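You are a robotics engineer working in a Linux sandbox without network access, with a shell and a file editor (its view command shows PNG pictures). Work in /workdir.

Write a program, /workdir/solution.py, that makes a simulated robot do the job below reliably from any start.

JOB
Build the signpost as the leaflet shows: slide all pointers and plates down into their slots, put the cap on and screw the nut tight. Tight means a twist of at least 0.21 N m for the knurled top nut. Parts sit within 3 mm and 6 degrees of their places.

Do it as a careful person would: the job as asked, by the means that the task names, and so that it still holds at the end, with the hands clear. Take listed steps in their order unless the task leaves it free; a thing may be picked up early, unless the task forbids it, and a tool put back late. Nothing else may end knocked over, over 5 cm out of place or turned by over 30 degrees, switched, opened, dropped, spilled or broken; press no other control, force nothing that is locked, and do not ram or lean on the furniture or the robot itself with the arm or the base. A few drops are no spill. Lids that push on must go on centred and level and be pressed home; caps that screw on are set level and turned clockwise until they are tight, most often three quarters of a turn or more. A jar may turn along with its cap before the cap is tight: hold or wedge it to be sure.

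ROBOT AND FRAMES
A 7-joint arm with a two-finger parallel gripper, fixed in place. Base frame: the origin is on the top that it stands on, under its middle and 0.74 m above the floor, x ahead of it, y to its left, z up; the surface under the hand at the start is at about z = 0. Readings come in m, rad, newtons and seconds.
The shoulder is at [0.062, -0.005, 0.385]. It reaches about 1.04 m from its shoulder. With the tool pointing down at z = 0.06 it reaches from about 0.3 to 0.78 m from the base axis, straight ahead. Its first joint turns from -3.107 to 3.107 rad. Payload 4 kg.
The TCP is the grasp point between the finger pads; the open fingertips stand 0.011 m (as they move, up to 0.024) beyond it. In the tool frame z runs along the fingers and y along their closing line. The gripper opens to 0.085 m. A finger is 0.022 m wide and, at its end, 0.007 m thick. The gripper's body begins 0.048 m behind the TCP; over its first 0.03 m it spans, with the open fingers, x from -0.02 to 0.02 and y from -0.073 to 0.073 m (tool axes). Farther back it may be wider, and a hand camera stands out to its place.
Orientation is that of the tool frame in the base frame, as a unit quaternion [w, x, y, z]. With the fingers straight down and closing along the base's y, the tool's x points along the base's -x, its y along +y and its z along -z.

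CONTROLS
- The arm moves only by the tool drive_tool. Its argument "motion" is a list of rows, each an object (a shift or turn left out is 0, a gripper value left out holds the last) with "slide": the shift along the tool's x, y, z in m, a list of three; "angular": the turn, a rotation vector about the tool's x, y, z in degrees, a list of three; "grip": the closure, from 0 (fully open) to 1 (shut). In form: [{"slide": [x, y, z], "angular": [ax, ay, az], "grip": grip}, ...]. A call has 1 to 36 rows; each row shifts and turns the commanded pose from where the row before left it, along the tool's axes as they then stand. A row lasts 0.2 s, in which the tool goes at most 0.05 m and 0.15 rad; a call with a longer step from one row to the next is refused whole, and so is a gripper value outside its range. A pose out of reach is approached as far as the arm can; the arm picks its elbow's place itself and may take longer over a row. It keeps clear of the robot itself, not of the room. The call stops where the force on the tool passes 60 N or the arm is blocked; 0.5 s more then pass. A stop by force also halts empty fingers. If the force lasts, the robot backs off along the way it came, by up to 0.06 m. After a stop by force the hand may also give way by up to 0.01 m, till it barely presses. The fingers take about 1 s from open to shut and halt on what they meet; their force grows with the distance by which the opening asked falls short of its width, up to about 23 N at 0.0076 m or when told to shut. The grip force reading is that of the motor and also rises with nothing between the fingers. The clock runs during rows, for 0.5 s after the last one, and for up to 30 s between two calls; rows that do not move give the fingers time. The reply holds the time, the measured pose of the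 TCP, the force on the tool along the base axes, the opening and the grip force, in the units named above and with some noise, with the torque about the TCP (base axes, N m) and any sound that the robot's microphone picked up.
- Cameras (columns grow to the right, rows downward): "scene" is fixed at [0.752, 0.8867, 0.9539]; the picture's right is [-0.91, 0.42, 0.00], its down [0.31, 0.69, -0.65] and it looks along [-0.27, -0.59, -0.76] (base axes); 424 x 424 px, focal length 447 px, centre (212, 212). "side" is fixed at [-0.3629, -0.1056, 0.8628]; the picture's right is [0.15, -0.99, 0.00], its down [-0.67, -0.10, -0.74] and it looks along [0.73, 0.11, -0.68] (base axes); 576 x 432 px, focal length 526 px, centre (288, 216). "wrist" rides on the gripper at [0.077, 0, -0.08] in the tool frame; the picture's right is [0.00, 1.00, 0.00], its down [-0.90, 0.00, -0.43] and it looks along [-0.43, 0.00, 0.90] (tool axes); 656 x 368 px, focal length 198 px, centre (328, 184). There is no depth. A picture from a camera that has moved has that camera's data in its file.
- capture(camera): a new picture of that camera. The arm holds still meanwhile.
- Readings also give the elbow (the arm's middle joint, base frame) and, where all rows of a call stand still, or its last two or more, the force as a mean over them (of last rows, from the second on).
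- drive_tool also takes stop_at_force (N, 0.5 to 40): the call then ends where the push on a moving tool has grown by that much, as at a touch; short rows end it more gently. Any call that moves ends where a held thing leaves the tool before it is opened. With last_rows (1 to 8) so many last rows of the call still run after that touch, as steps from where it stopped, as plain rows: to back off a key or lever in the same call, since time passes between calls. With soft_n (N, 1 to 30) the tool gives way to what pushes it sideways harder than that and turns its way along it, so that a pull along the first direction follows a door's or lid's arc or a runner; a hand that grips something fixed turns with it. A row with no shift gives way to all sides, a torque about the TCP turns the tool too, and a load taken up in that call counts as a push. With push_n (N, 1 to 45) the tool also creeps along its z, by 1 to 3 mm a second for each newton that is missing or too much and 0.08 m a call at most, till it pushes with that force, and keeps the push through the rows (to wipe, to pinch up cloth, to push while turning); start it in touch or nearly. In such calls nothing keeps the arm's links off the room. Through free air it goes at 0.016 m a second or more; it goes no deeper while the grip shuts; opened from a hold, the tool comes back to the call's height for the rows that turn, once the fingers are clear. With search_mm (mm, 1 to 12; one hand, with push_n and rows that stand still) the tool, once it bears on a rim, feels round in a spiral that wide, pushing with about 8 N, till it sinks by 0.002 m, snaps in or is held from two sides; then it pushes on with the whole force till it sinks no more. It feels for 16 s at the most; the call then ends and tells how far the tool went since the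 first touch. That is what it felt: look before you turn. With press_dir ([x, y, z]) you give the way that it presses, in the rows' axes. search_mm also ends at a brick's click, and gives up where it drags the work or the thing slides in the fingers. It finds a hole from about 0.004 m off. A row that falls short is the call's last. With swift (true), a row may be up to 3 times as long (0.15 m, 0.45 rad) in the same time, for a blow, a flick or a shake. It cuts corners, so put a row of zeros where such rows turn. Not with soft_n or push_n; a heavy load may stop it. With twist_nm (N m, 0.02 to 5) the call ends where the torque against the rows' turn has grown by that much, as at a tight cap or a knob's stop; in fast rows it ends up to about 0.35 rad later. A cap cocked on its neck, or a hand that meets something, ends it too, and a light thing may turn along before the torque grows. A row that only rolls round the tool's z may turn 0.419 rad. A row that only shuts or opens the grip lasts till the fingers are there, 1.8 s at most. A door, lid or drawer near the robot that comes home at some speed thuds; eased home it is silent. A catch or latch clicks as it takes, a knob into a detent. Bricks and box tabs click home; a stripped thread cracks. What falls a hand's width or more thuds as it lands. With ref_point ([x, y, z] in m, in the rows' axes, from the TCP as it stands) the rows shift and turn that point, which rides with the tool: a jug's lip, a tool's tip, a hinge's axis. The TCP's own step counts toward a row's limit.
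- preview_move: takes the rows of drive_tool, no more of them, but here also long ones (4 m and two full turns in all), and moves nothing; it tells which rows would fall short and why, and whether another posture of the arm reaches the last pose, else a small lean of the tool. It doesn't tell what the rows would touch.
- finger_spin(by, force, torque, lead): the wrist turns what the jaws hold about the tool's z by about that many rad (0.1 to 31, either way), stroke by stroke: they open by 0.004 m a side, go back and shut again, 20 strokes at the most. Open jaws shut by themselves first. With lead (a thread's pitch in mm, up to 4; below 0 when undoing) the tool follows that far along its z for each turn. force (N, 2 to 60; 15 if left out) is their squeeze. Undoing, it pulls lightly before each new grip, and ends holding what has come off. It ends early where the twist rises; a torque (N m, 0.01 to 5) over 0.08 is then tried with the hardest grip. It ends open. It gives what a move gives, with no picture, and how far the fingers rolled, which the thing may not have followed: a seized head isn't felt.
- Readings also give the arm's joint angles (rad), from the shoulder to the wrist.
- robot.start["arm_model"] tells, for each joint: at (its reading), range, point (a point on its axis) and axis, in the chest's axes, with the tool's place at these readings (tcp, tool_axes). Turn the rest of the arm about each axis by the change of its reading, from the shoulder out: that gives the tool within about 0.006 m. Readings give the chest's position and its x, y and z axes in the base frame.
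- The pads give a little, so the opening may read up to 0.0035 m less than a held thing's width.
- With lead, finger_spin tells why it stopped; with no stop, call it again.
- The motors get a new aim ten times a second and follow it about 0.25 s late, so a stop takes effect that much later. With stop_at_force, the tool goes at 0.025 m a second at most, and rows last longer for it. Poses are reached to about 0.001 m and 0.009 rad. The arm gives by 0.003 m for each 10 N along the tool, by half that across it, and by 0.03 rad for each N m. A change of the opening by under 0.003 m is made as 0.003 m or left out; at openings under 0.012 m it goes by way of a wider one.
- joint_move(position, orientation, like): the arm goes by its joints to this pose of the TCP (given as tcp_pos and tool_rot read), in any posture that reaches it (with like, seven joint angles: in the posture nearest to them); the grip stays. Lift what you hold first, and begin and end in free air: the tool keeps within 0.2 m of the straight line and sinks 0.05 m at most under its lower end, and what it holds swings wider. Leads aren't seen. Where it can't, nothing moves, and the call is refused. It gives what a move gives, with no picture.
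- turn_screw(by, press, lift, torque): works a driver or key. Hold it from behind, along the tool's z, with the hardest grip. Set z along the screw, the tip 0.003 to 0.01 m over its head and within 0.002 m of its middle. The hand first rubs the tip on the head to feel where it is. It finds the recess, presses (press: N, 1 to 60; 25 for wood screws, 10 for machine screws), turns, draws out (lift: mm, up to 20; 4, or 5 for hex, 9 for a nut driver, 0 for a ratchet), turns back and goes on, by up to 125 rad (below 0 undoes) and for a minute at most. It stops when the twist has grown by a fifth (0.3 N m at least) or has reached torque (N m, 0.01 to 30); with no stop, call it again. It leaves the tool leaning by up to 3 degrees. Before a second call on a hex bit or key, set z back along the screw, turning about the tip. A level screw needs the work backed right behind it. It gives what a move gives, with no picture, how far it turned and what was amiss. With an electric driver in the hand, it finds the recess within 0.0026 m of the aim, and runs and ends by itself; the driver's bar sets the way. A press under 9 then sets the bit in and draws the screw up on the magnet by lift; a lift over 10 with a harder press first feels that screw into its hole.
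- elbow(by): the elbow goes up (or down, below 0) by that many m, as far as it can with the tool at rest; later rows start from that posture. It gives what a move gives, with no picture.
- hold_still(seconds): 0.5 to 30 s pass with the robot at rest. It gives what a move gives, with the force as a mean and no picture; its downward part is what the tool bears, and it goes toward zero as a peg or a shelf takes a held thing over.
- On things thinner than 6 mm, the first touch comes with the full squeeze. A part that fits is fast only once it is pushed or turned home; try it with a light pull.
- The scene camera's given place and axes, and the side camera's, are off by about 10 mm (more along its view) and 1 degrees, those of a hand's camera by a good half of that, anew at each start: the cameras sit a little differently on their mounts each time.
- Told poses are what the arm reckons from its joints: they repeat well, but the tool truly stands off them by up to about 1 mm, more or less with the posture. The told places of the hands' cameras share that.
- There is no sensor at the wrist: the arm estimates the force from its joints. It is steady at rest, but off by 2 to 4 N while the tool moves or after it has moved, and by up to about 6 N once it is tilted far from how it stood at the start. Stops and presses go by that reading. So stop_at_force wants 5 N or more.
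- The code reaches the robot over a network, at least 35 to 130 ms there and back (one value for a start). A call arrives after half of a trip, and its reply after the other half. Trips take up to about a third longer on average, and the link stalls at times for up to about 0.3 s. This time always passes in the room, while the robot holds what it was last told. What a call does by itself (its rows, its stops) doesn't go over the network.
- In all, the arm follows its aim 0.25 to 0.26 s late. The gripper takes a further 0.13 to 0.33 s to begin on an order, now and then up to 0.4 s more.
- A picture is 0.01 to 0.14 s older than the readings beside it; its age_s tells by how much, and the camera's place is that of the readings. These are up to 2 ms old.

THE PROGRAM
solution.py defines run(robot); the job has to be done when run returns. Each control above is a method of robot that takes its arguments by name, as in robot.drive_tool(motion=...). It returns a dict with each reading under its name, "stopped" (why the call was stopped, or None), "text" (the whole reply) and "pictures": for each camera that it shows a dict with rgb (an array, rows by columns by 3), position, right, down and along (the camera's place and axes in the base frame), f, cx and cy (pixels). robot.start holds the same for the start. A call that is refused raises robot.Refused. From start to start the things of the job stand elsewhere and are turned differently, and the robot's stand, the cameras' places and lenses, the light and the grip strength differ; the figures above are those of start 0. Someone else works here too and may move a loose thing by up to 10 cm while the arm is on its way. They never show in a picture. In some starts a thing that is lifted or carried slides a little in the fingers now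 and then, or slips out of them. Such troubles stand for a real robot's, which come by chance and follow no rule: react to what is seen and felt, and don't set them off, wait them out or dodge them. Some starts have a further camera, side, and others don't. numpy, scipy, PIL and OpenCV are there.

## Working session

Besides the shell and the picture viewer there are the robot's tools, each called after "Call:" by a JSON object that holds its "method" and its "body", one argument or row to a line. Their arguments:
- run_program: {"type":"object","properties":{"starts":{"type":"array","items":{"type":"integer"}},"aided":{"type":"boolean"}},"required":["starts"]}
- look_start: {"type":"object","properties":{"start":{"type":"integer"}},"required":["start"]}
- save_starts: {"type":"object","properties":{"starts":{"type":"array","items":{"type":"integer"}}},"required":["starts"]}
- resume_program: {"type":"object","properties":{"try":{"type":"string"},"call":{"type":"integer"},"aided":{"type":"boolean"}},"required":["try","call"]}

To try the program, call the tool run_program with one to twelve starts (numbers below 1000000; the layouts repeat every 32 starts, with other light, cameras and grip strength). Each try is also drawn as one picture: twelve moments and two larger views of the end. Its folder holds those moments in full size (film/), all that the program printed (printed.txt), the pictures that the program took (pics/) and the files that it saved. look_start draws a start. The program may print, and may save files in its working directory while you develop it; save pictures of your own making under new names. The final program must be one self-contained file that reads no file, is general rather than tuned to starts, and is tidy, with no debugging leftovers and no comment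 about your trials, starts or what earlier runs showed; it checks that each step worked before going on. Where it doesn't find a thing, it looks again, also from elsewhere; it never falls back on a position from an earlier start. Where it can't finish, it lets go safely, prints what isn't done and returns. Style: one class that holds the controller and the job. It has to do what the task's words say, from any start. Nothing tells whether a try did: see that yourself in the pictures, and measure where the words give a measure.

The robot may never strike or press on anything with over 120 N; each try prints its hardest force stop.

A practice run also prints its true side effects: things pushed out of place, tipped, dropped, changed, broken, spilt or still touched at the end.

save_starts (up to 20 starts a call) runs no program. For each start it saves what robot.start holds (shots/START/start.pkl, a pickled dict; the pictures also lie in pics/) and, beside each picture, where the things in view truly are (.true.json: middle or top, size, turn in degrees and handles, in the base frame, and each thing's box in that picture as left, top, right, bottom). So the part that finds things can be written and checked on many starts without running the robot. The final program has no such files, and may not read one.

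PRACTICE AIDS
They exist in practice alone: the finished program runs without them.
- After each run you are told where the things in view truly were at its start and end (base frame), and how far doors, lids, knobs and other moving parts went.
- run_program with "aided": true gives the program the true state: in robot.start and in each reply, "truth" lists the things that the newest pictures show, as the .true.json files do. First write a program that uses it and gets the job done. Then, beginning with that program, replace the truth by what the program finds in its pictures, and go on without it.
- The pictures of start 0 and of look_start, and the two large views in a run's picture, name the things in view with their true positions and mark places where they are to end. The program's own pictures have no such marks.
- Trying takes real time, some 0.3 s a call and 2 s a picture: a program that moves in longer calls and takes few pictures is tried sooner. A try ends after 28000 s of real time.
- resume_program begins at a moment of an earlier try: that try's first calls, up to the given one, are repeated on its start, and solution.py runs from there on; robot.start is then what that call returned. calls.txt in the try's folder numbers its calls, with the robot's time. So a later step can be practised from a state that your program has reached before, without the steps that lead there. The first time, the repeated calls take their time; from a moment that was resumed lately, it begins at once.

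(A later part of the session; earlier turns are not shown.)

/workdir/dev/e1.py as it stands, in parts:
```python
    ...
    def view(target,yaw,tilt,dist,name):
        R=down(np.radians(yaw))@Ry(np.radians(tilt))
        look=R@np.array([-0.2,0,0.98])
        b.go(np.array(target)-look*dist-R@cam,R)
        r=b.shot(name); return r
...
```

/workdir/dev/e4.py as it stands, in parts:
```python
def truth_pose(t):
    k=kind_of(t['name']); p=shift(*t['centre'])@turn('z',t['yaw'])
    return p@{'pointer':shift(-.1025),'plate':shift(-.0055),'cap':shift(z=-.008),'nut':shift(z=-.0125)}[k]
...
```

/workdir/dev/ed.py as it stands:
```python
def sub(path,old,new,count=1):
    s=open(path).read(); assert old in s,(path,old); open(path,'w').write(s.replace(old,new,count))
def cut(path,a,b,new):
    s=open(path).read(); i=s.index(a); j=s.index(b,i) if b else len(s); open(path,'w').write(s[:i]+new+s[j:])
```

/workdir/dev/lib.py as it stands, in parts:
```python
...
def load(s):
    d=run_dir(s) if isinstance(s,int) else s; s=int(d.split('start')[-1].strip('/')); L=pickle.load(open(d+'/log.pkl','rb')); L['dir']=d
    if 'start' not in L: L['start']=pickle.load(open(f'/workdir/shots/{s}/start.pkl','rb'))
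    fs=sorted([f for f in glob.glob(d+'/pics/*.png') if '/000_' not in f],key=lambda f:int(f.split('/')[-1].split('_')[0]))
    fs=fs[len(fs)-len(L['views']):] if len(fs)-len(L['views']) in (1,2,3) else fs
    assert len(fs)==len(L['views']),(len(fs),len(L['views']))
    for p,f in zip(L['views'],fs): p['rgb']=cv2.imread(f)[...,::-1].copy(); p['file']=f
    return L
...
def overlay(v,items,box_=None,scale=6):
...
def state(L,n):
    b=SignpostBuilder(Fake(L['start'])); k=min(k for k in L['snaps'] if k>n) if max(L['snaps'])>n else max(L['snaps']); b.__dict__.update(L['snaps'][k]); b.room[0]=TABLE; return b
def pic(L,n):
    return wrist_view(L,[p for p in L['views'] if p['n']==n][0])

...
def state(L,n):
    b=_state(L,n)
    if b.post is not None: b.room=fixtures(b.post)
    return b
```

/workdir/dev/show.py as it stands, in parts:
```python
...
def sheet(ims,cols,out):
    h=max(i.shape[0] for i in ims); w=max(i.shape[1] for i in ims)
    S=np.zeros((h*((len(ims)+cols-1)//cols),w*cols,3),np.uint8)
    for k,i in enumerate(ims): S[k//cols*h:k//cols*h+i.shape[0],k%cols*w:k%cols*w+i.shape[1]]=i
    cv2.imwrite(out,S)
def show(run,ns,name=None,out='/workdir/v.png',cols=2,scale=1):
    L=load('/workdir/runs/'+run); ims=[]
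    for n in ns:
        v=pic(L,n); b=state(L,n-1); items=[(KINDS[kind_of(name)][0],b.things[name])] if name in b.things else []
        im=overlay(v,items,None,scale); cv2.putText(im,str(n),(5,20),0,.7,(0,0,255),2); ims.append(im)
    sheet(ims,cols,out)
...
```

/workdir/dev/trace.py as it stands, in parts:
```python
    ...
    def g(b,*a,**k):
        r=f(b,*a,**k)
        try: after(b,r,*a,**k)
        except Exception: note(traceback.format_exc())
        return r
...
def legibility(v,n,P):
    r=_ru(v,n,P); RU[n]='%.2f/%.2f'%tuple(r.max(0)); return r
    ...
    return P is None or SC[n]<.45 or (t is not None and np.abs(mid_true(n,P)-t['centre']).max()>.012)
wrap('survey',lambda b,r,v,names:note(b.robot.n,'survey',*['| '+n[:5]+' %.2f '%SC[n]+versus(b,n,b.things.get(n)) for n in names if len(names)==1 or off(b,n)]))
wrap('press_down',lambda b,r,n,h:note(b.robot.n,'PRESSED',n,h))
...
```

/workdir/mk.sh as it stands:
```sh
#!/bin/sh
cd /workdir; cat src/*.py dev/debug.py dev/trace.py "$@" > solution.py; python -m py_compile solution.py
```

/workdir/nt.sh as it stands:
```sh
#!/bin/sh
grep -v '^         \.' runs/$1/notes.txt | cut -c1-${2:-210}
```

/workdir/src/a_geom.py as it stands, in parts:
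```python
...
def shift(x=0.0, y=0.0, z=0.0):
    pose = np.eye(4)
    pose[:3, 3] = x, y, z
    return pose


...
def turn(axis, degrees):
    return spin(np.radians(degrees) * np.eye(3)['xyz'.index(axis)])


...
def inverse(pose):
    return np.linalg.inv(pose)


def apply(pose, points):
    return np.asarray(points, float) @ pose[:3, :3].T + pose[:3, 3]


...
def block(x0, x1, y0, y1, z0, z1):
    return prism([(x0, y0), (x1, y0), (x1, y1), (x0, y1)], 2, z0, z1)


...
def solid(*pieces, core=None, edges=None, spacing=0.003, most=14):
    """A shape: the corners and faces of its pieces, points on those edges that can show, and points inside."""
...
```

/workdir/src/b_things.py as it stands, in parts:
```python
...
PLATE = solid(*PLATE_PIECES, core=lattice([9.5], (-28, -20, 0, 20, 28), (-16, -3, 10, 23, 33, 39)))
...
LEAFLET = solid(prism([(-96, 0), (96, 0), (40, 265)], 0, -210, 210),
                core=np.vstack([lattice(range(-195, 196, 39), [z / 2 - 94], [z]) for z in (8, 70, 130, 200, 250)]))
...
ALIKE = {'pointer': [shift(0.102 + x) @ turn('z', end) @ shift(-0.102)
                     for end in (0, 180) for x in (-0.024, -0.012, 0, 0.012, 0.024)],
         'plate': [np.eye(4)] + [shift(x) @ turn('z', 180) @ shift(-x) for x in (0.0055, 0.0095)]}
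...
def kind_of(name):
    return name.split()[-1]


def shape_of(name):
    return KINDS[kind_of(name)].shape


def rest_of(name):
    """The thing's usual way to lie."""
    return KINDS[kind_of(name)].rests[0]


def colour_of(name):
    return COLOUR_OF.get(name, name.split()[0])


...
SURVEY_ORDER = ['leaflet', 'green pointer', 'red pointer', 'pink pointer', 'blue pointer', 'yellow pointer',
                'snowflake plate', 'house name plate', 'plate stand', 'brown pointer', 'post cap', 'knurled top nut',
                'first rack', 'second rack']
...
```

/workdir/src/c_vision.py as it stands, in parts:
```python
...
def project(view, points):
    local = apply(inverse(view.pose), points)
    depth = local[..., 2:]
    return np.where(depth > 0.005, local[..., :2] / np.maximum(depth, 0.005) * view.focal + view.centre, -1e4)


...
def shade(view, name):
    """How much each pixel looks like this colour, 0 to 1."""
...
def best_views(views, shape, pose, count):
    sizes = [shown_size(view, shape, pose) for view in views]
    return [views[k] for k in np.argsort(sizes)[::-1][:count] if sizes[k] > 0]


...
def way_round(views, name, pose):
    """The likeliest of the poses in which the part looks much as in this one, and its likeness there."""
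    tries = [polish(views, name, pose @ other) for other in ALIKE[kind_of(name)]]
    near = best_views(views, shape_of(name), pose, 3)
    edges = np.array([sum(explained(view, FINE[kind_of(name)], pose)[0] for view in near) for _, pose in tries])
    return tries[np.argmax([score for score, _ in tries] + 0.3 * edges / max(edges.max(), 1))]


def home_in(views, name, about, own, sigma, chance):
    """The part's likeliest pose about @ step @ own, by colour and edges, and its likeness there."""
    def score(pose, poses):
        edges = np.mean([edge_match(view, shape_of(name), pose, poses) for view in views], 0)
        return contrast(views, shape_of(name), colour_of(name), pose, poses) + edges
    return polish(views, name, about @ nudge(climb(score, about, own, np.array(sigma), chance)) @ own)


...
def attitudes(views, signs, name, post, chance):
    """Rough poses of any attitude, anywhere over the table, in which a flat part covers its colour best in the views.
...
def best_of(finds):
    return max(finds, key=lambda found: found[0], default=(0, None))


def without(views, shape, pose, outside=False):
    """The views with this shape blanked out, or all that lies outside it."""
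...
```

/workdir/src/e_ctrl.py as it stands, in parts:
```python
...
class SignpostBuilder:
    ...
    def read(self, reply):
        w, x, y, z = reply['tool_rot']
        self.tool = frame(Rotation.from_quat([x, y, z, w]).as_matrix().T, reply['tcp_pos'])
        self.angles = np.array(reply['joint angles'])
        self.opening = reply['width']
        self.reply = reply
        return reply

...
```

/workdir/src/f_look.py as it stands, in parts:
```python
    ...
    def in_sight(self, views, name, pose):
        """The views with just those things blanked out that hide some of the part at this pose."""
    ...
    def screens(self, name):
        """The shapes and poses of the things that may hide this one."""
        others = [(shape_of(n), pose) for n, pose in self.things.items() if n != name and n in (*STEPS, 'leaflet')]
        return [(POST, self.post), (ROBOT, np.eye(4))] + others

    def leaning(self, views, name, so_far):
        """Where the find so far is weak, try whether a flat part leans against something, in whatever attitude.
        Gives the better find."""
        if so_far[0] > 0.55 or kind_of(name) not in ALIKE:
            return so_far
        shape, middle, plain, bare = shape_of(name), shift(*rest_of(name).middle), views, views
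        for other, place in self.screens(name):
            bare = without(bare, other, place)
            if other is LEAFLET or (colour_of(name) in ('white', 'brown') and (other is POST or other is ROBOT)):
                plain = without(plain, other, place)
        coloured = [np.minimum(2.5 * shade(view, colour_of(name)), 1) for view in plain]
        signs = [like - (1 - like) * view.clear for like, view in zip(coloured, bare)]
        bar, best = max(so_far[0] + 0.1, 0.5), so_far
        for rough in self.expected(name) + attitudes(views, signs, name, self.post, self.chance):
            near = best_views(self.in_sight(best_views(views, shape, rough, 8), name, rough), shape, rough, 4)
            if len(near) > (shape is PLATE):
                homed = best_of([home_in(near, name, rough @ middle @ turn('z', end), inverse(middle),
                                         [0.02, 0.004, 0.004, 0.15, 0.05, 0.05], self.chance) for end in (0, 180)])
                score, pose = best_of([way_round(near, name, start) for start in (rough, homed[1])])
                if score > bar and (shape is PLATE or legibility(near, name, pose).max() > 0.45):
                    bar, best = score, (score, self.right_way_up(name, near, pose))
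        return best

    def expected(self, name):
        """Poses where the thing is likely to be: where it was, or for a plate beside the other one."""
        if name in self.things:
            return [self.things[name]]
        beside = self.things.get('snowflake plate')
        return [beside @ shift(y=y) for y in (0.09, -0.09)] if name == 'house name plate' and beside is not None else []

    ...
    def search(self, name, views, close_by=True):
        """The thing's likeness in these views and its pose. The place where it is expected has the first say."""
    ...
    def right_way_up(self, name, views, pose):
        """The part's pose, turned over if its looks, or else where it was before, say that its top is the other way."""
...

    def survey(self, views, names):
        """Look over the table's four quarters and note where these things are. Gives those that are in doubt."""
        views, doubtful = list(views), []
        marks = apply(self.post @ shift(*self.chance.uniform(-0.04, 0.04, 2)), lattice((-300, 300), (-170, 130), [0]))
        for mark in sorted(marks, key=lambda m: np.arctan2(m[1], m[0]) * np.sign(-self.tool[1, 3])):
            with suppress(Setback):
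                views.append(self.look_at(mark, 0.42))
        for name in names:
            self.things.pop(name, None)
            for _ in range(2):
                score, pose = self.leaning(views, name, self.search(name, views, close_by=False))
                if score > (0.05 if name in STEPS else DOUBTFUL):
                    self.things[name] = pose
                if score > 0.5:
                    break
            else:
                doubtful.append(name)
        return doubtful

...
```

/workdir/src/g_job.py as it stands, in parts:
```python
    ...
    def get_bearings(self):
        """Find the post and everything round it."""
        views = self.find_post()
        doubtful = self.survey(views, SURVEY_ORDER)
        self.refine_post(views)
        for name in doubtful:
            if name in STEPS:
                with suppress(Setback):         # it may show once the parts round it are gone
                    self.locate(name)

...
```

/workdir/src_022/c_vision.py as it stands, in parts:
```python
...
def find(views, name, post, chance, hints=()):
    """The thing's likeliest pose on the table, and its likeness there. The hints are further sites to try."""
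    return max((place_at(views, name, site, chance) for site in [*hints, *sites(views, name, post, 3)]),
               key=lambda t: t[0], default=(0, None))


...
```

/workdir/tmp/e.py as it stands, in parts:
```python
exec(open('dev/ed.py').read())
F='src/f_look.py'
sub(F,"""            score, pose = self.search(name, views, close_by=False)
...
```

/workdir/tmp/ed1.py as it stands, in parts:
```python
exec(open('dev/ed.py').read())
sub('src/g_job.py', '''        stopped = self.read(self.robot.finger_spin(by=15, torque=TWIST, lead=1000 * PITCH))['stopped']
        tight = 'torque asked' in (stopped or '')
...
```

```bash
cd /workdir; ./nt.sh 065_start140; cat runs/065_start140/printed.txt; ls runs | tail -3
```

```text
[ 758| 624] call 6 POSTURE [ 0.64 -0.07  0.    2.16  0.    1.05  1.8 ] [ 0.51 -0.06 -0.12  2.15 -0.01  1.06  1.82]
[ 772| 643] call 8 POSTURE [ 0.62 -0.04  0.    2.26  0.    0.92  0.43] [ 0.43 -0.03 -0.18  2.25 -0.    0.92  0.44]
[ 778| 647] call 10 POSTURE [ 0.73 -0.01  0.    2.23 -0.    0.92 -1.25] [ 0.46 -0.   -0.26  2.23 -0.    0.92 -1.24]
[ 786| 655] 15 post [0.2607 0.1505] 90.1 lens [-3.1  2.5 -5.5 -0.3  0.3  0.2]
[ 806| 718] 26 survey | yello 0.27 d[ 1  0 -2] yaw-0 tilt72/72 | house 0.36 d[-193  301   15] yaw-6 tilt58/0
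[ 861| 758] 35 post [0.2606 0.1504] 89.5 lens [-2.4  2.6 -4.6 -0.2  0.1  0.7]
[ 875| 770] call 37 POSTURE [0.34 0.05 0.   2.42 0.07 0.63 2.41] [ 0.22  0.06 -0.12  2.41  0.08  0.63  2.39]
[ 875| 771] 38   explored 3
[ 888| 784] 44 locate yellow pointer d[ 2  0 -2] yaw-1 tilt72/72 0.76 0.46/0.45
[ 913| 804] 55  picked (x-1 z21 l-30* edge) last [0.79, 2, None]
[ 918| 813] 56   explored 3
[ 932| 833] 65  gauge (x-1 z21 l-30* edge) w 0.0141 [ 3.1 -0.1 29.5 -0.1 -0.4  0.1] d[-5 -6  3] yaw-2 tilt0/14 m 0.41
[ 941| 843] 69  let go
[ 941| 843] 69  parked
[ 952| 854] 74 locate yellow pointer d[ 0 -1  0] yaw-1 tilt0/0 0.83 0.75/0.48
[ 974| 869] 83  picked (x42 z19 l-0) last [0.77, 1, 0.66]
[ 981| 879] 91  gauge (x42 z19 l-0) w 0.004 [ 0.2  0.2 -0.2  0.1 -0.5  0.1] d[0 0 0] yaw0 tilt1/0 m 0.76
[ 990| 891] 103   steps 8 sight [0.2 0.5] [0.3 0.8] [0.5 0.5]
[ 994| 896] call 104 drive_tool STOPPED stopped in row 13: the force on the tool changed by as much as was asked; the commanded pose now lies on the row's line, as far along as the tool got
[ 997| 898] 106  let go
[1003| 903] 110 height yellow pointer -3 d[0 0 2] yaw-0 tilt0/1
[1003| 903] RESULT True
[1003| 903] end 6
063_start141
064_start134
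065_start140
```

```bash
cd /workdir && export OMP_NUM_THREADS=1 && ls runs/065_start140/pics | wc -l && cat > tmp/s8.py <<'E'
exec(open('/workdir/dev/show.py').read())
L=load('/workdir/runs/065_start140'); b=state(L,27); L['mount']=b.mount; name='house name plate'
false=b.things.pop(name)
V=[pic(L,p['n']) for p in L['views'] if p['cam']=='wrist' and p['n']<=26][-9:]; print([v.n for v in V])
c=np.array(L['truth'][name]['centre'])
for rep in range(3):
    f=b.search(name,V,close_by=False); g=b.leaning(V,name,f)
    print('%.2f'%f[0],((apply(f[1],[.0055,0,0])-c)*1000).round(),'%.2f'%g[0],((apply(g[1],[.0055,0,0])-c)*1000).round(),g[1][:3,2].round(2))
near=best_views(b.in_sight(best_views(V,PLATE,false,8),name,false),PLATE,false,4); ims=[]
for v in near:
    u=np.clip(project(v,false[:3,3]).astype(int),80,[576,288]); bx=(u[0]-80,u[1]-80,u[0]+80,u[1]+80)
    ims.append(overlay(v,[(PLATE,false)],bx,2))
sheet(ims,4,'v.png')
E
python tmp/s8.py
```

```text
62
[7, 9, 11, 13, 15, 19, 21, 24, 26]
0.37 [1. 0. 1.] 0.37 [1. 0. 1.] [-0. -0.  1.]
0.37 [1. 0. 1.] 0.37 [1. 0. 1.] [-0. -0.  1.]
0.37 [1. 0. 1.] 0.37 [1. 0. 1.] [-0. -0.  1.]Traceback (most recent call last):
  File "/workdir/tmp/s8.py", line 13, in <module>
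    sheet(ims,4,'v.png')
    ~~~~~^^^^^^^^^^^^^^^
  File "<string>", line 3, in sheet
ValueError: max() iterable argument is empty
```

View /workdir/v.png

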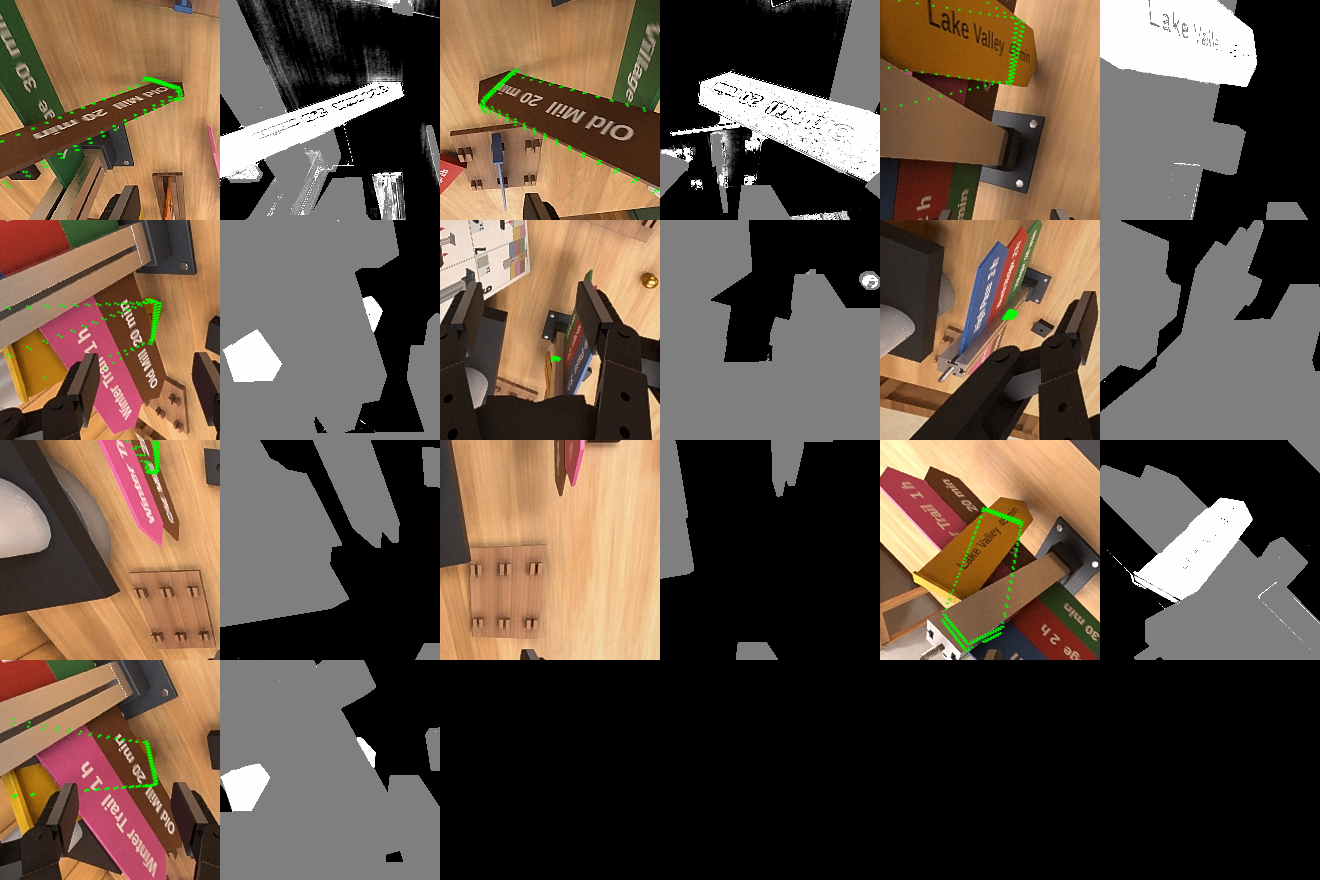

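```bash
cd /workdir && export OMP_NUM_THREADS=1 && cat > tmp/s8.py <<'E'
exec(open('/workdir/dev/show.py').read())
for run,n in (('065_start140',26),('064_start134',26)):
    L=load('/workdir/runs/'+run); b=state(L,n+1); L['mount']=b.mount
    V=[pic(L,p['n']) for p in L['views'] if p['cam']=='wrist' and p['n']<=n][-9:]
    keep=dict(b.things)
    for name in ('house name plate','snowflake plate'):
        c=np.array(L['truth'][name]['centre']); out=[]
        for rep in range(5):
            b.things={k:v for k,v in keep.items() if k!=name}
            if sys.argv[1]=='hide': W=without(without(V,solid(block(-30,30,-50,50,-60,60)),truth_pose(L['truth'][name])),PLATE,truth_pose(L['truth'][name]))
            else: W=V
            s,P=b.leaning(W,name,(0,None)); out.append('-' if P is None else '%.2f/%d'%(s,np.linalg.norm(apply(P,[.0055,0,0])-c)*1000))
        print(sys.argv[1],run,name,*out,flush=True)
E
python tmp/s8.py hide & python tmp/s8.py show; wait
```

```text
hide 065_start140 house name plate 0.65/353 0.50/381 - 0.66/354 -
show 065_start140 house name plate - - 0.50/382 - -
hide 065_start140 snowflake plate - - - - -
show 065_start140 snowflake plate 0.78/3 0.78/2 0.78/2 0.78/2 0.78/2
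hide 064_start134 house name plate 0.64/284 0.58/273 0.63/285 0.60/274 0.57/273
hide 064_start134 snowflake plate - - - - -
show 064_start134 house name plate 0.57/273 0.57/275 0.66/283 0.63/287 0.66/284
show 064_start134 snowflake plate 0.74/1 0.74/1 0.73/1 0.74/1 0.73/1
```

```bash
cd /workdir && export OMP_NUM_THREADS=1 && cat > tmp/s9.py <<'E'
exec(open('/workdir/dev/show.py').read()); ims=[]
for run,n in (('065_start140',26),('064_start134',26)):
    L=load('/workdir/runs/'+run); b=state(L,n+1); L['mount']=b.mount; name='house name plate'; b.things.pop(name)
    V=[pic(L,p['n']) for p in L['views'] if p['cam']=='wrist' and p['n']<=n][-9:]
    W=without(V,PLATE,truth_pose(L['truth'][name])); k=0
    for rep in range(5):
        s,P=b.leaning(W,name,(0,None))
        if P is None or k>1: continue
        k+=1; print(run,s,apply(inverse(b.post),P[:3,3]).round(3))
        for v in (best_views(V,PLATE,P,4)*4)[:4]:
            u=np.clip(project(v,P[:3,3]).astype(int),70,[586,298]); bx=(u[0]-70,u[1]-70,u[0]+70,u[1]+70)
            ims.append(overlay(v,[(PLATE,P)],bx,2))
sheet(ims,4,'v.png')
E
python tmp/s9.py
```

```text
065_start140 0.5000147873325012 [0.171 0.009 0.073]
065_start140 0.6317636970412999 [0.142 0.01  0.069]
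064_start134 0.6437443961130629 [0.069 0.011 0.078]
064_start134 0.5775922802052207 [0.057 0.011 0.077]
```

View /workdir/v.png

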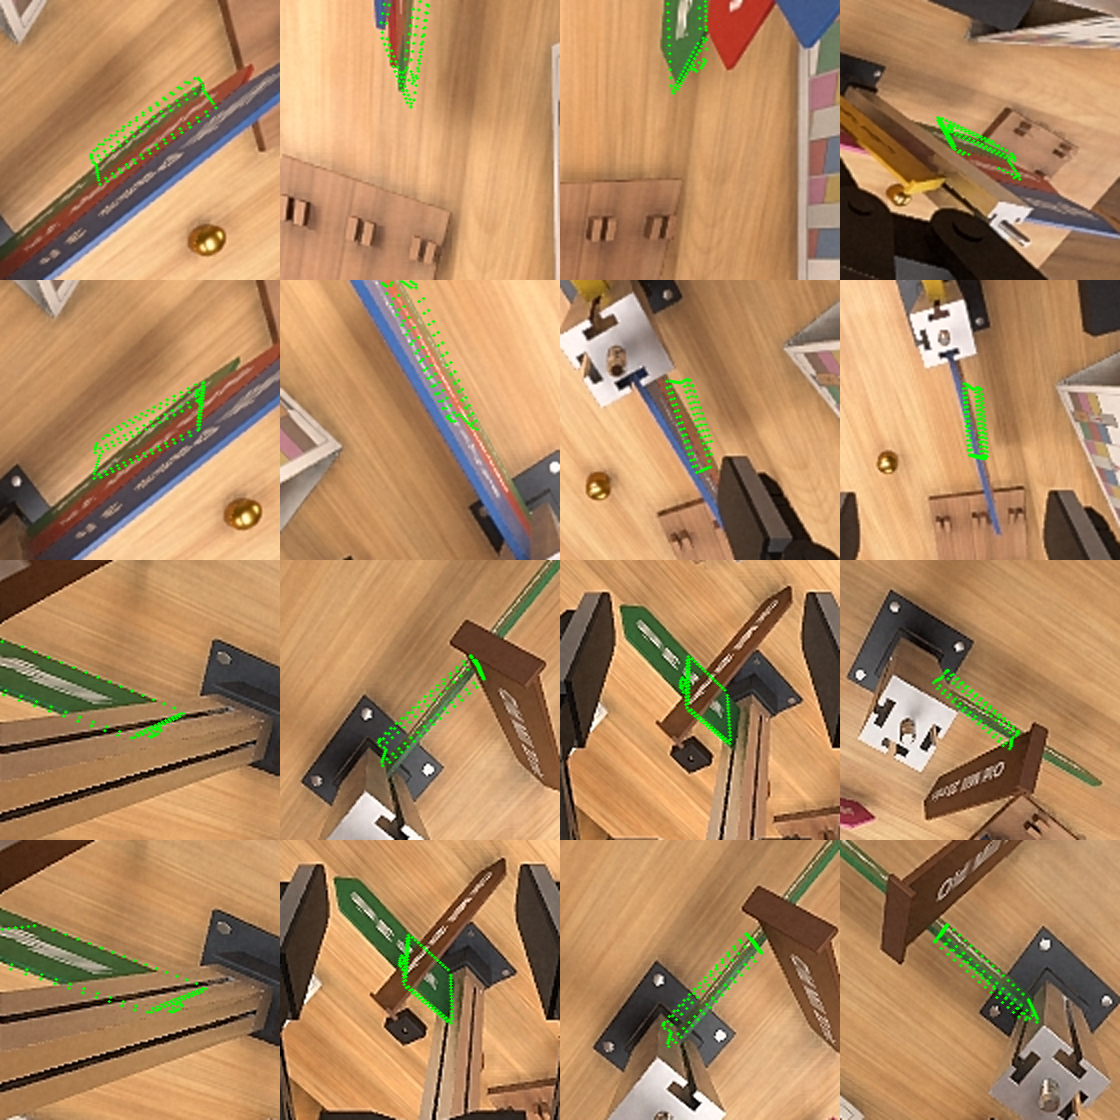

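```bash
cd /workdir && export OMP_NUM_THREADS=1 && python - <<'E'
exec(open('dev/ed.py').read())
cut('src/f_look.py',"    def leaning(","    def expected(",'''    def leaning(self, views, name, so_far):
        """Where the find so far is weak, try whether a flat part leans against something, in whatever attitude.
        Gives the better find."""
        if so_far[0] > 0.55 or kind_of(name) not in ALIKE:
            return so_far
        shape, middle, bare = shape_of(name), shift(*rest_of(name).middle), views
        for other, place in self.screens(name):
            bare = without(bare, other, place)
            if other is LEAFLET or colour_of(name) in ('white', 'brown'):       # what has some of the same colour
                views = without(views, other, place)
        coloured = [np.minimum(2.5 * shade(view, colour_of(name)), 1) for view in views]
        signs = [like - (1 - like) * view.clear for like, view in zip(coloured, bare)]
        bar, best = max(so_far[0] + 0.1, 0.5), so_far
        for rough in self.expected(name) + attitudes(views, signs, name, self.post, self.chance):
            near = best_views(self.in_sight(best_views(views, shape, rough, 8), name, rough), shape, rough, 4)
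            if len(near) > (shape is PLATE):
                homed = best_of([home_in(near, name, rough @ middle @ turn('z', end), inverse(middle),
                                         [0.02, 0.004, 0.004, 0.15, 0.05, 0.05], self.chance) for end in (0, 180)])
                score, pose = best_of([way_round(near, name, start) for start in (rough, homed[1])])
                if score > bar and (shape is PLATE or legibility(near, name, pose).max() > 0.45):
                    bar, best = score, (score, self.right_way_up(name, near, pose))
        return best

''')
sub('src/f_look.py',"""                score, pose = self.leaning(views, name, self.search(name, views, close_by=False))
""","""                found = self.search(name, views, close_by=False)
                score, pose = self.leaning(views, name, found) if lost else found
""")
sub('src/f_look.py',"def survey(self, views, names):","def survey(self, views, names, lost=True):")
sub('src/g_job.py',"self.survey(views, SURVEY_ORDER)","self.survey(views, SURVEY_ORDER, lost=False)")
E
sed -i "s/wrap('survey',lambda b,r,v,names:/wrap('survey',lambda b,r,v,names,**k:/" dev/trace.py
cat > tmp/s5.py <<'E'
exec(open('/workdir/dev/show.py').read())
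def test(run,name,n,ns,reps=4):
    L=load('/workdir/runs/'+run); b=state(L,n); L['mount']=b.mount; b.things.pop(name,None)
    ns=[p['n'] for p in L['views'] if p['cam']=='wrist' and ns[0]<=p['n']<=ns[1]]
    V=[pic(L,k) for k in ns]; c=np.array([t for p in L['views'] if p['n']<=n for t in p['truth'] or [] if t['name']==name][-1]['centre']); out=[]; t0=time.time()
    for rep in range(reps):
        s,P=b.leaning(V,name,(0,None)); out.append('-' if P is None else '%.2f/%d'%(s,np.linalg.norm(apply(P,[.1025,0,0])-c)*1000))
    print(run,ns,'%.1fs'%((time.time()-t0)/reps),*out,flush=True)
test('064_start134','brown pointer',42,(36,42))
test('064_start134','brown pointer',42,(17,26))
test('065_start140','yellow pointer',44,(36,44))
test('065_start140','yellow pointer',44,(17,26))
E
python tmp/s8.py hide & python tmp/s5.py; wait
```

```text
064_start134 [38, 42] 7.6s 0.68/1 0.68/1 0.68/1 0.68/1
hide 065_start140 house name plate - - - - -
064_start134 [18, 21, 24, 26] 8.0s 0.70/0 0.70/0 0.72/0 0.70/0
065_start140 [38, 44] 2.7s 0.80/2 0.80/2 0.80/2 0.80/2
hide 065_start140 snowflake plate - - - - -
065_start140 [19, 21, 24, 26] 2.6s 0.70/3 0.71/3 0.71/2 0.70/3
hide 064_start134 house name plate - - - 0.51/228 -
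hide 064_start134 snowflake plate - - - - -
```

```bash
cd /workdir && python - <<'E'
exec(open('dev/ed.py').read())
sub('src/f_look.py',"bar, best = max(so_far[0] + 0.1, 0.5), so_far","bar, best = max(so_far[0] + 0.1, 0.55), so_far")
E
cat dev/full.py; ./mk.sh dev/full.py; rm -rf src_066; cp -r src src_066; cat src/*.py | awk 'length>120' | cut -c1-60
```

```text
def run(robot):
    b=SignpostBuilder(Spy(robot))
    try: b.work()
    except Exception: note(traceback.format_exc())
    finally: finish(b)
```

Call:
{"method": "run_program", "body": {
  "starts": [173,160,161,162,163,164,165,166,167,168,169,170],
  "aided": true
}}

```text
start 173: the program ran to its end; ended at 1146 s after 562 calls; force stops 0; side effects: none; picture: runs/066_start173/film.png
truly, at the start (base frame, m): yellow pointer middle [0.335, 0.271, 0.032], turned -175.0 degrees; pink pointer middle [0.241, 0.434, 0.03], turned 75.0 degrees; brown pointer middle [0.336, -0.15, 0.04], turned 115.0 degrees; blue pointer middle [0.158, 0.646, 0.028], turned 107.0 degrees; red pointer middle [0.447, 0.638, 0.035], turned -150.0 degrees; green pointer middle [0.285, 0.794, 0.037], turned 100.0 degrees; snowflake plate middle [0.437, 0.196, 0.051], turned -20.0 degrees; house name plate middle [0.406, 0.112, 0.051], turned -20.0 degrees; post cap middle [0.377, 0.505, 0.008], turned -88.0 degrees; knurled top nut middle [0.456, 0.37, 0.013], turned 134.0 degrees
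truly, at the end (base frame, m): yellow pointer middle [0.26, 0.186, 0.186], turned -90.0 degrees; pink pointer middle [0.26, 0.186, 0.131], turned -90.0 degrees; brown pointer middle [0.26, 0.186, 0.076], turned -90.0 degrees; blue pointer middle [0.26, 0.414, 0.186], turned 90.0 degrees; red pointer middle [0.26, 0.414, 0.131], turned 90.0 degrees; green pointer middle [0.26, 0.414, 0.076], turned 90.0 degrees; snowflake plate middle [0.277, 0.3, 0.091], turned 0.0 degrees; house name plate middle [0.277, 0.299, 0.174], turned 0.0 degrees; post cap middle [0.26, 0.3, 0.225], turned -90.0 degrees; knurled top nut middle [0.26, 0.3, 0.246], turned 102.0 degrees; plate stand middle [0.421, 0.154, 0.013], turned 70.0 degrees
Setback: the post cap has been moved.

start 160: the program ran to its end; ended at 1461 s after 779 calls; force stops 0; side effects: none; picture: runs/066_start160/film.png
truly, at the start (base frame, m): yellow pointer middle [0.629, 0.472, 0.028], turned 58.0 degrees; pink pointer middle [0.64, 0.182, 0.028], turned -153.0 degrees; brown pointer middle [0.802, 0.343, 0.04], turned 46.0 degrees; blue pointer middle [0.414, -0.085, 0.028], turned 130.0 degrees; red pointer middle [0.348, 0.219, 0.028], turned 56.0 degrees; green pointer middle [0.19, -0.236, 0.028], turned 133.0 degrees; snowflake plate middle [0.497, 0.251, 0.051], turned 135.0 degrees; house name plate middle [0.56, 0.315, 0.051], turned 135.0 degrees; post cap middle [0.222, 0.199, 0.008], turned -7.0 degrees; knurled top nut middle [0.306, -0.249, 0.013], turned -120.0 degrees
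truly, at the end (base frame, m): yellow pointer middle [0.604, 0.193, 0.186], turned 45.0 degrees; pink pointer middle [0.604, 0.194, 0.131], turned 45.0 degrees; brown pointer middle [0.604, 0.193, 0.076], turned 45.0 degrees; blue pointer middle [0.443, 0.033, 0.186], turned -135.0 degrees; red pointer middle [0.443, 0.032, 0.131], turned -135.0 degrees; green pointer middle [0.443, 0.033, 0.076], turned -135.0 degrees; snowflake plate middle [0.511, 0.125, 0.091], turned 135.0 degrees; house name plate middle [0.511, 0.125, 0.174], turned 135.0 degrees; post cap middle [0.524, 0.113, 0.225], turned -135.0 degrees; knurled top nut middle [0.523, 0.113, 0.246], turned -45.0 degrees; plate stand middle [0.529, 0.283, 0.013], turned -135.0 degrees
Setback: the arm stopped: the held thing left the tool; the commanded pose is now the measured one.
Setback: the arm stopped: the held thing left the tool; the commanded pose is now the measured one.
Setback: the pink pointer would not go in.

start 161: the program ran to its end; ended at 1143 s after 587 calls; force stops 0; side effects: none; picture: runs/066_start161/film.png
truly, at the start (base frame, m): yellow pointer middle [0.153, 0.233, 0.033], turned -93.0 degrees; pink pointer middle [0.06, 0.44, 0.04], turned -166.0 degrees; brown pointer middle [0.073, 0.387, 0.04], turned -166.0 degrees; blue pointer middle [0.767, 0.285, 0.04], turned -150.0 degrees; red pointer middle [0.746, 0.156, 0.028], turned -164.0 degrees; green pointer middle [0.765, 0.442, 0.028], turned 13.0 degrees; snowflake plate middle [0.376, 0.349, 0.051], turned -69.0 degrees; house name plate middle [0.292, 0.317, 0.051], turned -69.0 degrees; post cap middle [0.523, 0.224, 0.008], turned 108.0 degrees; knurled top nut middle [0.429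, 0.233, 0.013], turned 101.0 degrees
truly, at the end (base frame, m): yellow pointer middle [0.386, 0.34, 0.186], turned 180.0 degrees; pink pointer middle [0.386, 0.339, 0.131], turned 180.0 degrees; brown pointer middle [0.386, 0.34, 0.076], turned 180.0 degrees; blue pointer middle [0.614, 0.34, 0.186], turned 0.0 degrees; red pointer middle [0.614, 0.339, 0.131], turned 0.0 degrees; green pointer middle [0.614, 0.34, 0.076], turned 0.0 degrees; snowflake plate middle [0.5, 0.323, 0.091], turned -90.0 degrees; house name plate middle [0.5, 0.322, 0.174], turned -90.0 degrees; post cap middle [0.5, 0.34, 0.225], turned 90.0 degrees; knurled top nut middle [0.5, 0.34, 0.246], turned 111.0 degrees; plate stand middle [0.334, 0.333, 0.013], turned 20.0 degrees; leaflet middle [0.741, 0.605, 0.133], turned -3.0 degrees; pointer stand middle [0.831, 0.313, 0.014], turned 1.0 degrees

start 162: the program ran to its end; ended at 1582 s after 713 calls; force stops 0; side effects: none; picture: runs/066_start162/film.png
truly, at the start (base frame, m): yellow pointer middle [0.407, 0.132, 0.028], turned 173.0 degrees; pink pointer middle [0.226, -0.003, 0.04], turned -73.0 degrees; brown pointer middle [0.219, 0.216, 0.028], turned 119.0 degrees; blue pointer middle [0.239, 0.606, 0.028], turned -165.0 degrees; red pointer middle [0.4, 0.774, 0.04], turned 89.0 degrees; green pointer middle [0.156, 0.763, 0.028], turned 59.0 degrees; snowflake plate middle [0.391, 0.317, 0.051], turned 12.0 degrees; house name plate middle [0.41, 0.229, 0.051], turned 12.0 degrees; post cap middle [0.226, 0.512, 0.008], turned -67.0 degrees; knurled top nut middle [0.408, 0.483, 0.013], turned -33.0 degrees; leaflet middle [-0.056, 0.756, 0.133], turned 93.0 degrees
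truly, at the end (base frame, m): yellow pointer middle [0.26, 0.286, 0.186], turned -90.0 degrees; pink pointer middle [0.26, 0.286, 0.131], turned -90.0 degrees; brown pointer middle [0.26, 0.286, 0.076], turned -90.0 degrees; blue pointer middle [0.261, 0.514, 0.186], turned 90.0 degrees; red pointer middle [0.26, 0.514, 0.131], turned 90.0 degrees; green pointer middle [0.26, 0.514, 0.076], turned 90.0 degrees; snowflake plate middle [0.277, 0.4, 0.091], turned 0.0 degrees; house name plate middle [0.277, 0.4, 0.174], turned 0.0 degrees; post cap middle [0.261, 0.4, 0.225], turned -90.0 degrees; knurled top nut middle [0.26, 0.4, 0.246], turned -35.0 degrees; plate stand middle [0.401, 0.273, 0.013], turned 102.0 degrees
Setback: the arm stopped: the held thing left the tool; the commanded pose is now the measured one.
Setback: no hold on the brown pointer was in reach.
Setback: no hold on the brown pointer was in reach.
Setback: the arm stopped: stopped in row 5: the held thing left the tool; the commanded pose is now the measured one.
Setback: the arm stopped: the held thing left the tool; the commanded pose is now the measured one.

start 163: the program ran to its end; ended at 1804 s after 773 calls; force stops 0; side effects: none; picture: runs/066_start163/film.png
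truly, at the start (base frame, m): yellow pointer middle [-0.015, 0.376, 0.01], turned -107.0 degrees; pink pointer middle [0.284, 0.183, 0.028], turned -19.0 degrees; brown pointer middle [0.18, 0.485, 0.005], turned 136.0 degrees; blue pointer middle [0.582, -0.277, 0.028], turned -50.0 degrees; red pointer middle [0.754, -0.176, 0.04], turned 73.0 degrees; green pointer middle [0.517, 0.007, 0.028], turned 44.0 degrees; snowflake plate middle [0.305, -0.022, 0.051], turned -130.0 degrees; house name plate middle [0.237, 0.036, 0.051], turned -130.0 degrees; post cap middle [0.401, -0.152, 0.008], turned -9.0 degrees; knurled top nut middle [0.449, 0.027, 0.013], turned -117.0 degrees
truly, at the end (base frame, m): yellow pointer middle [0.301, 0.179, 0.186], turned 135.0 degrees; pink pointer middle [0.301, 0.18, 0.131], turned 135.0 degrees; brown pointer middle [0.301, 0.179, 0.076], turned 135.0 degrees; blue pointer middle [0.462, 0.018, 0.186], turned -45.0 degrees; red pointer middle [0.463, 0.019, 0.131], turned -45.0 degrees; green pointer middle [0.462, 0.019, 0.076], turned -45.0 degrees; snowflake plate middle [0.37, 0.087, 0.091], turned -135.0 degrees; house name plate middle [0.37, 0.087, 0.174], turned -135.0 degrees; post cap middle [0.382, 0.099, 0.225], turned -45.0 degrees; knurled top nut middle [0.382, 0.099, 0.246], turned -135.0 degrees; plate stand middle [0.271, 0.007, 0.013], turned -40.0 degrees
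Setback: no clear way for the arm.
Setback: no clear way for the arm.

start 164: the program ran to its end; ended at 1227 s after 580 calls; force stops 0; side effects: none; picture: runs/066_start164/film.png
truly, at the start (base frame, m): yellow pointer middle [0.513, 0.065, 0.028], turned 134.0 degrees; pink pointer middle [0.312, 0.441, 0.034], turned 10.0 degrees; brown pointer middle [0.358, 0.029, 0.04], turned -96.0 degrees; blue pointer middle [0.267, 0.755, 0.04], turned 84.0 degrees; red pointer middle [0.424, 0.721, 0.028], turned 71.0 degrees; green pointer middle [0.313, 0.532, 0.028], turned -19.0 degrees; snowflake plate middle [0.447, 0.327, 0.051], turned 1.0 degrees; house name plate middle [0.448, 0.237, 0.051], turned 1.0 degrees; post cap middle [0.151, 0.322, 0.008], turned 108.0 degrees; knurled top nut middle [0.169, 0.589, 0.013], turned 156.0 degrees
truly, at the end (base frame, m): yellow pointer middle [0.26, 0.286, 0.186], turned -90.0 degrees; pink pointer middle [0.26, 0.286, 0.131], turned -90.0 degrees; brown pointer middle [0.26, 0.286, 0.076], turned -90.0 degrees; blue pointer middle [0.26, 0.514, 0.186], turned 90.0 degrees; red pointer middle [0.26, 0.514, 0.131], turned 90.0 degrees; green pointer middle [0.26, 0.514, 0.076], turned 90.0 degrees; snowflake plate middle [0.277, 0.4, 0.091], turned 0.0 degrees; house name plate middle [0.277, 0.4, 0.174], turned 0.0 degrees; post cap middle [0.26, 0.4, 0.225], turned 90.0 degrees; knurled top nut middle [0.26, 0.4, 0.246], turned 115.0 degrees; plate stand middle [0.448, 0.282, 0.013], turned 91.0 degrees
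Setback: the arm stopped: the held thing left the tool; the commanded pose is now the measured one.

start 165: the program ran to its end; ended at 1431 s after 642 calls; force stops 0; side effects: none; picture: runs/066_start165/film.png
truly, at the start (base frame, m): yellow pointer middle [0.287, -0.292, 0.04], turned 93.0 degrees; pink pointer middle [0.178, -0.228, 0.028], turned -90.0 degrees; brown pointer middle [0.309, 0.044, 0.031], turned 95.0 degrees; blue pointer middle [0.17, 0.518, 0.019], turned 138.0 degrees; red pointer middle [0.418, 0.516, 0.028], turned -101.0 degrees; green pointer middle [0.241, 0.37, 0.028], turned 7.0 degrees; snowflake plate middle [0.441, 0.097, 0.051], turned 19.0 degrees; house name plate middle [0.47, 0.012, 0.051], turned 19.0 degrees; post cap middle [0.287, 0.253, 0.008], turned -93.0 degrees; knurled top nut middle [0.212, 0.243, 0.013], turned -48.0 degrees
truly, at the end (base frame, m): yellow pointer middle [0.26, 0.036, 0.186], turned -90.0 degrees; pink pointer middle [0.26, 0.036, 0.131], turned -90.0 degrees; brown pointer middle [0.26, 0.036, 0.076], turned -90.0 degrees; blue pointer middle [0.26, 0.264, 0.186], turned 90.0 degrees; red pointer middle [0.26, 0.264, 0.131], turned 90.0 degrees; green pointer middle [0.26, 0.264, 0.076], turned 90.0 degrees; snowflake plate middle [0.277, 0.15, 0.091], turned 0.0 degrees; house name plate middle [0.277, 0.15, 0.174], turned 0.0 degrees; post cap middle [0.26, 0.15, 0.225], turned -90.0 degrees; knurled top nut middle [0.26, 0.15, 0.246], turned -100.0 degrees; plate stand middle [0.456, 0.055, 0.013], turned 109.0 degrees
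Setback: the knurled top nut is not in the hand.

start 166: the program ran to its end; ended at 1793 s after 864 calls; force stops 0; side effects: none; picture: runs/066_start166/film.png
truly, at the start (base frame, m): yellow pointer middle [0.556, 0.419, 0.005], turned -7.0 degrees; pink pointer middle [0.454, 0.142, 0.028], turned 16.0 degrees; brown pointer middle [0.056, 0.352, 0.011], turned -78.0 degrees; blue pointer middle [0.782, 0.185, 0.04], turned -10.0 degrees; red pointer middle [0.788, 0.04, 0.01], turned -46.0 degrees; green pointer middle [0.553, 0.276, 0.028], turned -151.0 degrees; snowflake plate middle [0.399, 0.234, 0.051], turned -88.0 degrees; house name plate middle [0.309, 0.231, 0.051], turned -88.0 degrees; post cap middle [0.751, 0.409, 0.008], turned 122.0 degrees; knurled top nut middle [0.406, 0.366, 0.013], turned 123.0 degrees
truly, at the end (base frame, m): yellow pointer middle [0.386, 0.34, 0.186], turned -180.0 degrees; pink pointer middle [0.386, 0.34, 0.131], turned 180.0 degrees; brown pointer middle [0.386, 0.34, 0.076], turned -180.0 degrees; blue pointer middle [0.614, 0.34, 0.186], turned 0.0 degrees; red pointer middle [0.614, 0.34, 0.131], turned 0.0 degrees; green pointer middle [0.614, 0.34, 0.076], turned 0.0 degrees; snowflake plate middle [0.5, 0.323, 0.091], turned -90.0 degrees; house name plate middle [0.5, 0.323, 0.174], turned -90.0 degrees; post cap middle [0.5, 0.34, 0.225], turned 90.0 degrees; knurled top nut middle [0.5, 0.34, 0.246], turned 84.0 degrees; plate stand middle [0.354, 0.232, 0.013], turned 2.0 degrees; pointer stand middle [0.77, 0.187, 0.014], turned -10.0 degrees
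Setback: the arm stopped: the held thing left the tool; the commanded pose is now the measured one.
Setback: the arm stopped: stopped in row 5: the held thing left the tool; the commanded pose is now the measured one.
Setback: the red pointer would not go in.

start 167: the program ran to its end; ended at 1220 s after 576 calls; force stops 0; side effects: none; picture: runs/066_start167/film.png
truly, at the start (base frame, m): yellow pointer middle [0.241, 0.173, 0.034], turned -176.0 degrees; pink pointer middle [0.475, 0.123, 0.04], turned 89.0 degrees; brown pointer middle [0.387, 0.197, 0.04], turned 101.0 degrees; blue pointer middle [0.353, -0.592, 0.04], turned -87.0 degrees; red pointer middle [0.299, -0.595, 0.04], turned -87.0 degrees; green pointer middle [0.148, -0.324, 0.028], turned 76.0 degrees; snowflake plate middle [0.237, -0.159, 0.051], turned -168.0 degrees; house name plate middle [0.219, -0.071, 0.051], turned -168.0 degrees; post cap middle [0.116, -0.539, 0.008], turned 47.0 degrees; knurled top nut middle [0.287, -0.402, 0.013], turned -80.0 degrees
truly, at the end (base frame, m): yellow pointer middle [0.34, -0.086, 0.186], turned 90.0 degrees; pink pointer middle [0.34, -0.086, 0.131], turned 90.0 degrees; brown pointer middle [0.34, -0.086, 0.076], turned 90.0 degrees; blue pointer middle [0.341, -0.314, 0.186], turned -90.0 degrees; red pointer middle [0.34, -0.314, 0.131], turned -90.0 degrees; green pointer middle [0.34, -0.314, 0.076], turned -90.0 degrees; snowflake plate middle [0.323, -0.199, 0.091], turned 180.0 degrees; house name plate middle [0.323, -0.199, 0.174], turned -180.0 degrees; post cap middle [0.34, -0.2, 0.225], turned 90.0 degrees; knurled top nut middle [0.34, -0.2, 0.246], turned -94.0 degrees; plate stand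 middle [0.228, -0.115, 0.013], turned -78.0 degrees

start 168: the program ran to its end; ended at 1167 s after 567 calls; force stops 0; side effects: none; picture: runs/066_start168/film.png
truly, at the start (base frame, m): yellow pointer middle [0.542, 0.349, 0.028], turned 104.0 degrees; pink pointer middle [0.78, 0.021, 0.028], turned 60.0 degrees; brown pointer middle [0.747, 0.174, 0.04], turned 77.0 degrees; blue pointer middle [0.245, -0.373, 0.028], turned -148.0 degrees; red pointer middle [0.407, -0.121, 0.031], turned -142.0 degrees; green pointer middle [0.281, -0.175, 0.028], turned 131.0 degrees; snowflake plate middle [0.402, 0.14, 0.051], turned 112.0 degrees; house name plate middle [0.486, 0.174, 0.051], turned 112.0 degrees; post cap middle [0.346, 0.002, 0.008], turned -145.0 degrees; knurled top nut middle [0.521, 0.041, 0.013], turned -66.0 degrees
truly, at the end (base frame, m): yellow pointer middle [0.533, 0.052, 0.186], turned 45.0 degrees; pink pointer middle [0.533, 0.052, 0.131], turned 45.0 degrees; brown pointer middle [0.533, 0.052, 0.076], turned 45.0 degrees; blue pointer middle [0.372, -0.109, 0.186], turned -135.0 degrees; red pointer middle [0.372, -0.109, 0.131], turned -135.0 degrees; green pointer middle [0.372, -0.109, 0.076], turned -135.0 degrees; snowflake plate middle [0.441, -0.016, 0.091], turned 135.0 degrees; house name plate middle [0.441, -0.016, 0.174], turned 135.0 degrees; post cap middle [0.452, -0.028, 0.225], turned 135.0 degrees; knurled top nut middle [0.453, -0.028, 0.246], turned -143.0 degrees; plate stand middle [0.444, 0.157, 0.013], turned -158.0 degrees; pointer stand middle [0.71, 0.109, 0.014], turned -110.0 degrees

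start 169: the program ran to its end; ended at 1444 s after 675 calls; force stops 0; side effects: none; picture: runs/066_start169/film.png
truly, at the start (base frame, m): yellow pointer middle [0.408, 0.684, 0.04], turned 73.0 degrees; pink pointer middle [0.523, 0.519, 0.028], turned 87.0 degrees; brown pointer middle [0.181, 0.644, 0.028], turned 78.0 degrees; blue pointer middle [0.226, -0.143, 0.005], turned -93.0 degrees; red pointer middle [0.328, 0.202, 0.028], turned 13.0 degrees; green pointer middle [0.346, -0.092, 0.04], turned -72.0 degrees; snowflake plate middle [0.232, 0.341, 0.051], turned 172.0 degrees; house name plate middle [0.245, 0.43, 0.051], turned 172.0 degrees; post cap middle [0.4, 0.083, 0.008], turned 161.0 degrees; knurled top nut middle [0.169, 0.116, 0.013], turned -143.0 degrees
truly, at the end (base frame, m): yellow pointer middle [0.339, 0.414, 0.186], turned 90.0 degrees; pink pointer middle [0.34, 0.414, 0.131], turned 90.0 degrees; brown pointer middle [0.34, 0.414, 0.076], turned 90.0 degrees; blue pointer middle [0.34, 0.186, 0.186], turned -90.0 degrees; red pointer middle [0.34, 0.186, 0.131], turned -90.0 degrees; green pointer middle [0.34, 0.186, 0.076], turned -90.0 degrees; snowflake plate middle [0.322, 0.301, 0.091], turned 179.0 degrees; house name plate middle [0.323, 0.301, 0.174], turned -180.0 degrees; post cap middle [0.34, 0.3, 0.225], turned 180.0 degrees; knurled top nut middle [0.34, 0.3, 0.246], turned -159.0 degrees; plate stand middle [0.238, 0.385, 0.013], turned -98.0 degrees
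Setback: the arm stopped: the held thing left the tool; the commanded pose is now the measured one.
Setback: the arm stopped: stopped in row 6: the held thing left the tool; the commanded pose is now the measured one.
Setback: the arm stopped: the held thing left the tool; the commanded pose is now the measured one.
Setback: the arm stopped: stopped in row 4: the held thing left the tool; the commanded pose is now the measured one.

start 170: the program ran to its end; ended at 1305 s after 655 calls; force stops 0; side effects: none; picture: runs/066_start170/film.png
truly, at the start (base frame, m): yellow pointer middle [0.352, -0.183, 0.04], turned 75.0 degrees; pink pointer middle [0.247, 0.132, 0.028], turned 100.0 degrees; brown pointer middle [0.485, 0.207, 0.028], turned -24.0 degrees; blue pointer middle [0.203, 0.528, 0.028], turned 71.0 degrees; red pointer middle [0.389, 0.413, 0.034], turned -82.0 degrees; green pointer middle [0.284, 0.592, 0.04], turned 92.0 degrees; snowflake plate middle [0.466, 0.085, 0.051], turned 9.0 degrees; house name plate middle [0.481, -0.003, 0.051], turned 9.0 degrees; post cap middle [0.545, 0.33, 0.008], turned -37.0 degrees; knurled top nut middle [0.549, 0.43, 0.013], turned 176.0 degrees; plate stand middle [0.474, 0.041, 0.013], turned 99.0 degrees
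truly, at the end (base frame, m): yellow pointer middle [0.31, 0.086, 0.186], turned -90.0 degrees; pink pointer middle [0.31, 0.086, 0.131], turned -90.0 degrees; brown pointer middle [0.31, 0.086, 0.076], turned -90.0 degrees; blue pointer middle [0.31, 0.314, 0.186], turned 90.0 degrees; red pointer middle [0.31, 0.314, 0.131], turned 90.0 degrees; green pointer middle [0.31, 0.314, 0.076], turned 90.0 degrees; snowflake plate middle [0.327, 0.2, 0.091], turned 0.0 degrees; house name plate middle [0.327, 0.2, 0.174], turned 0.0 degrees; post cap middle [0.31, 0.199, 0.225], turned 0.0 degrees; knurled top nut middle [0.31, 0.2, 0.246], turned 109.0 degrees; plate stand middle [0.474, 0.041, 0.013], turned 99.0 degrees
Setback: the knurled top nut would not go in.
```

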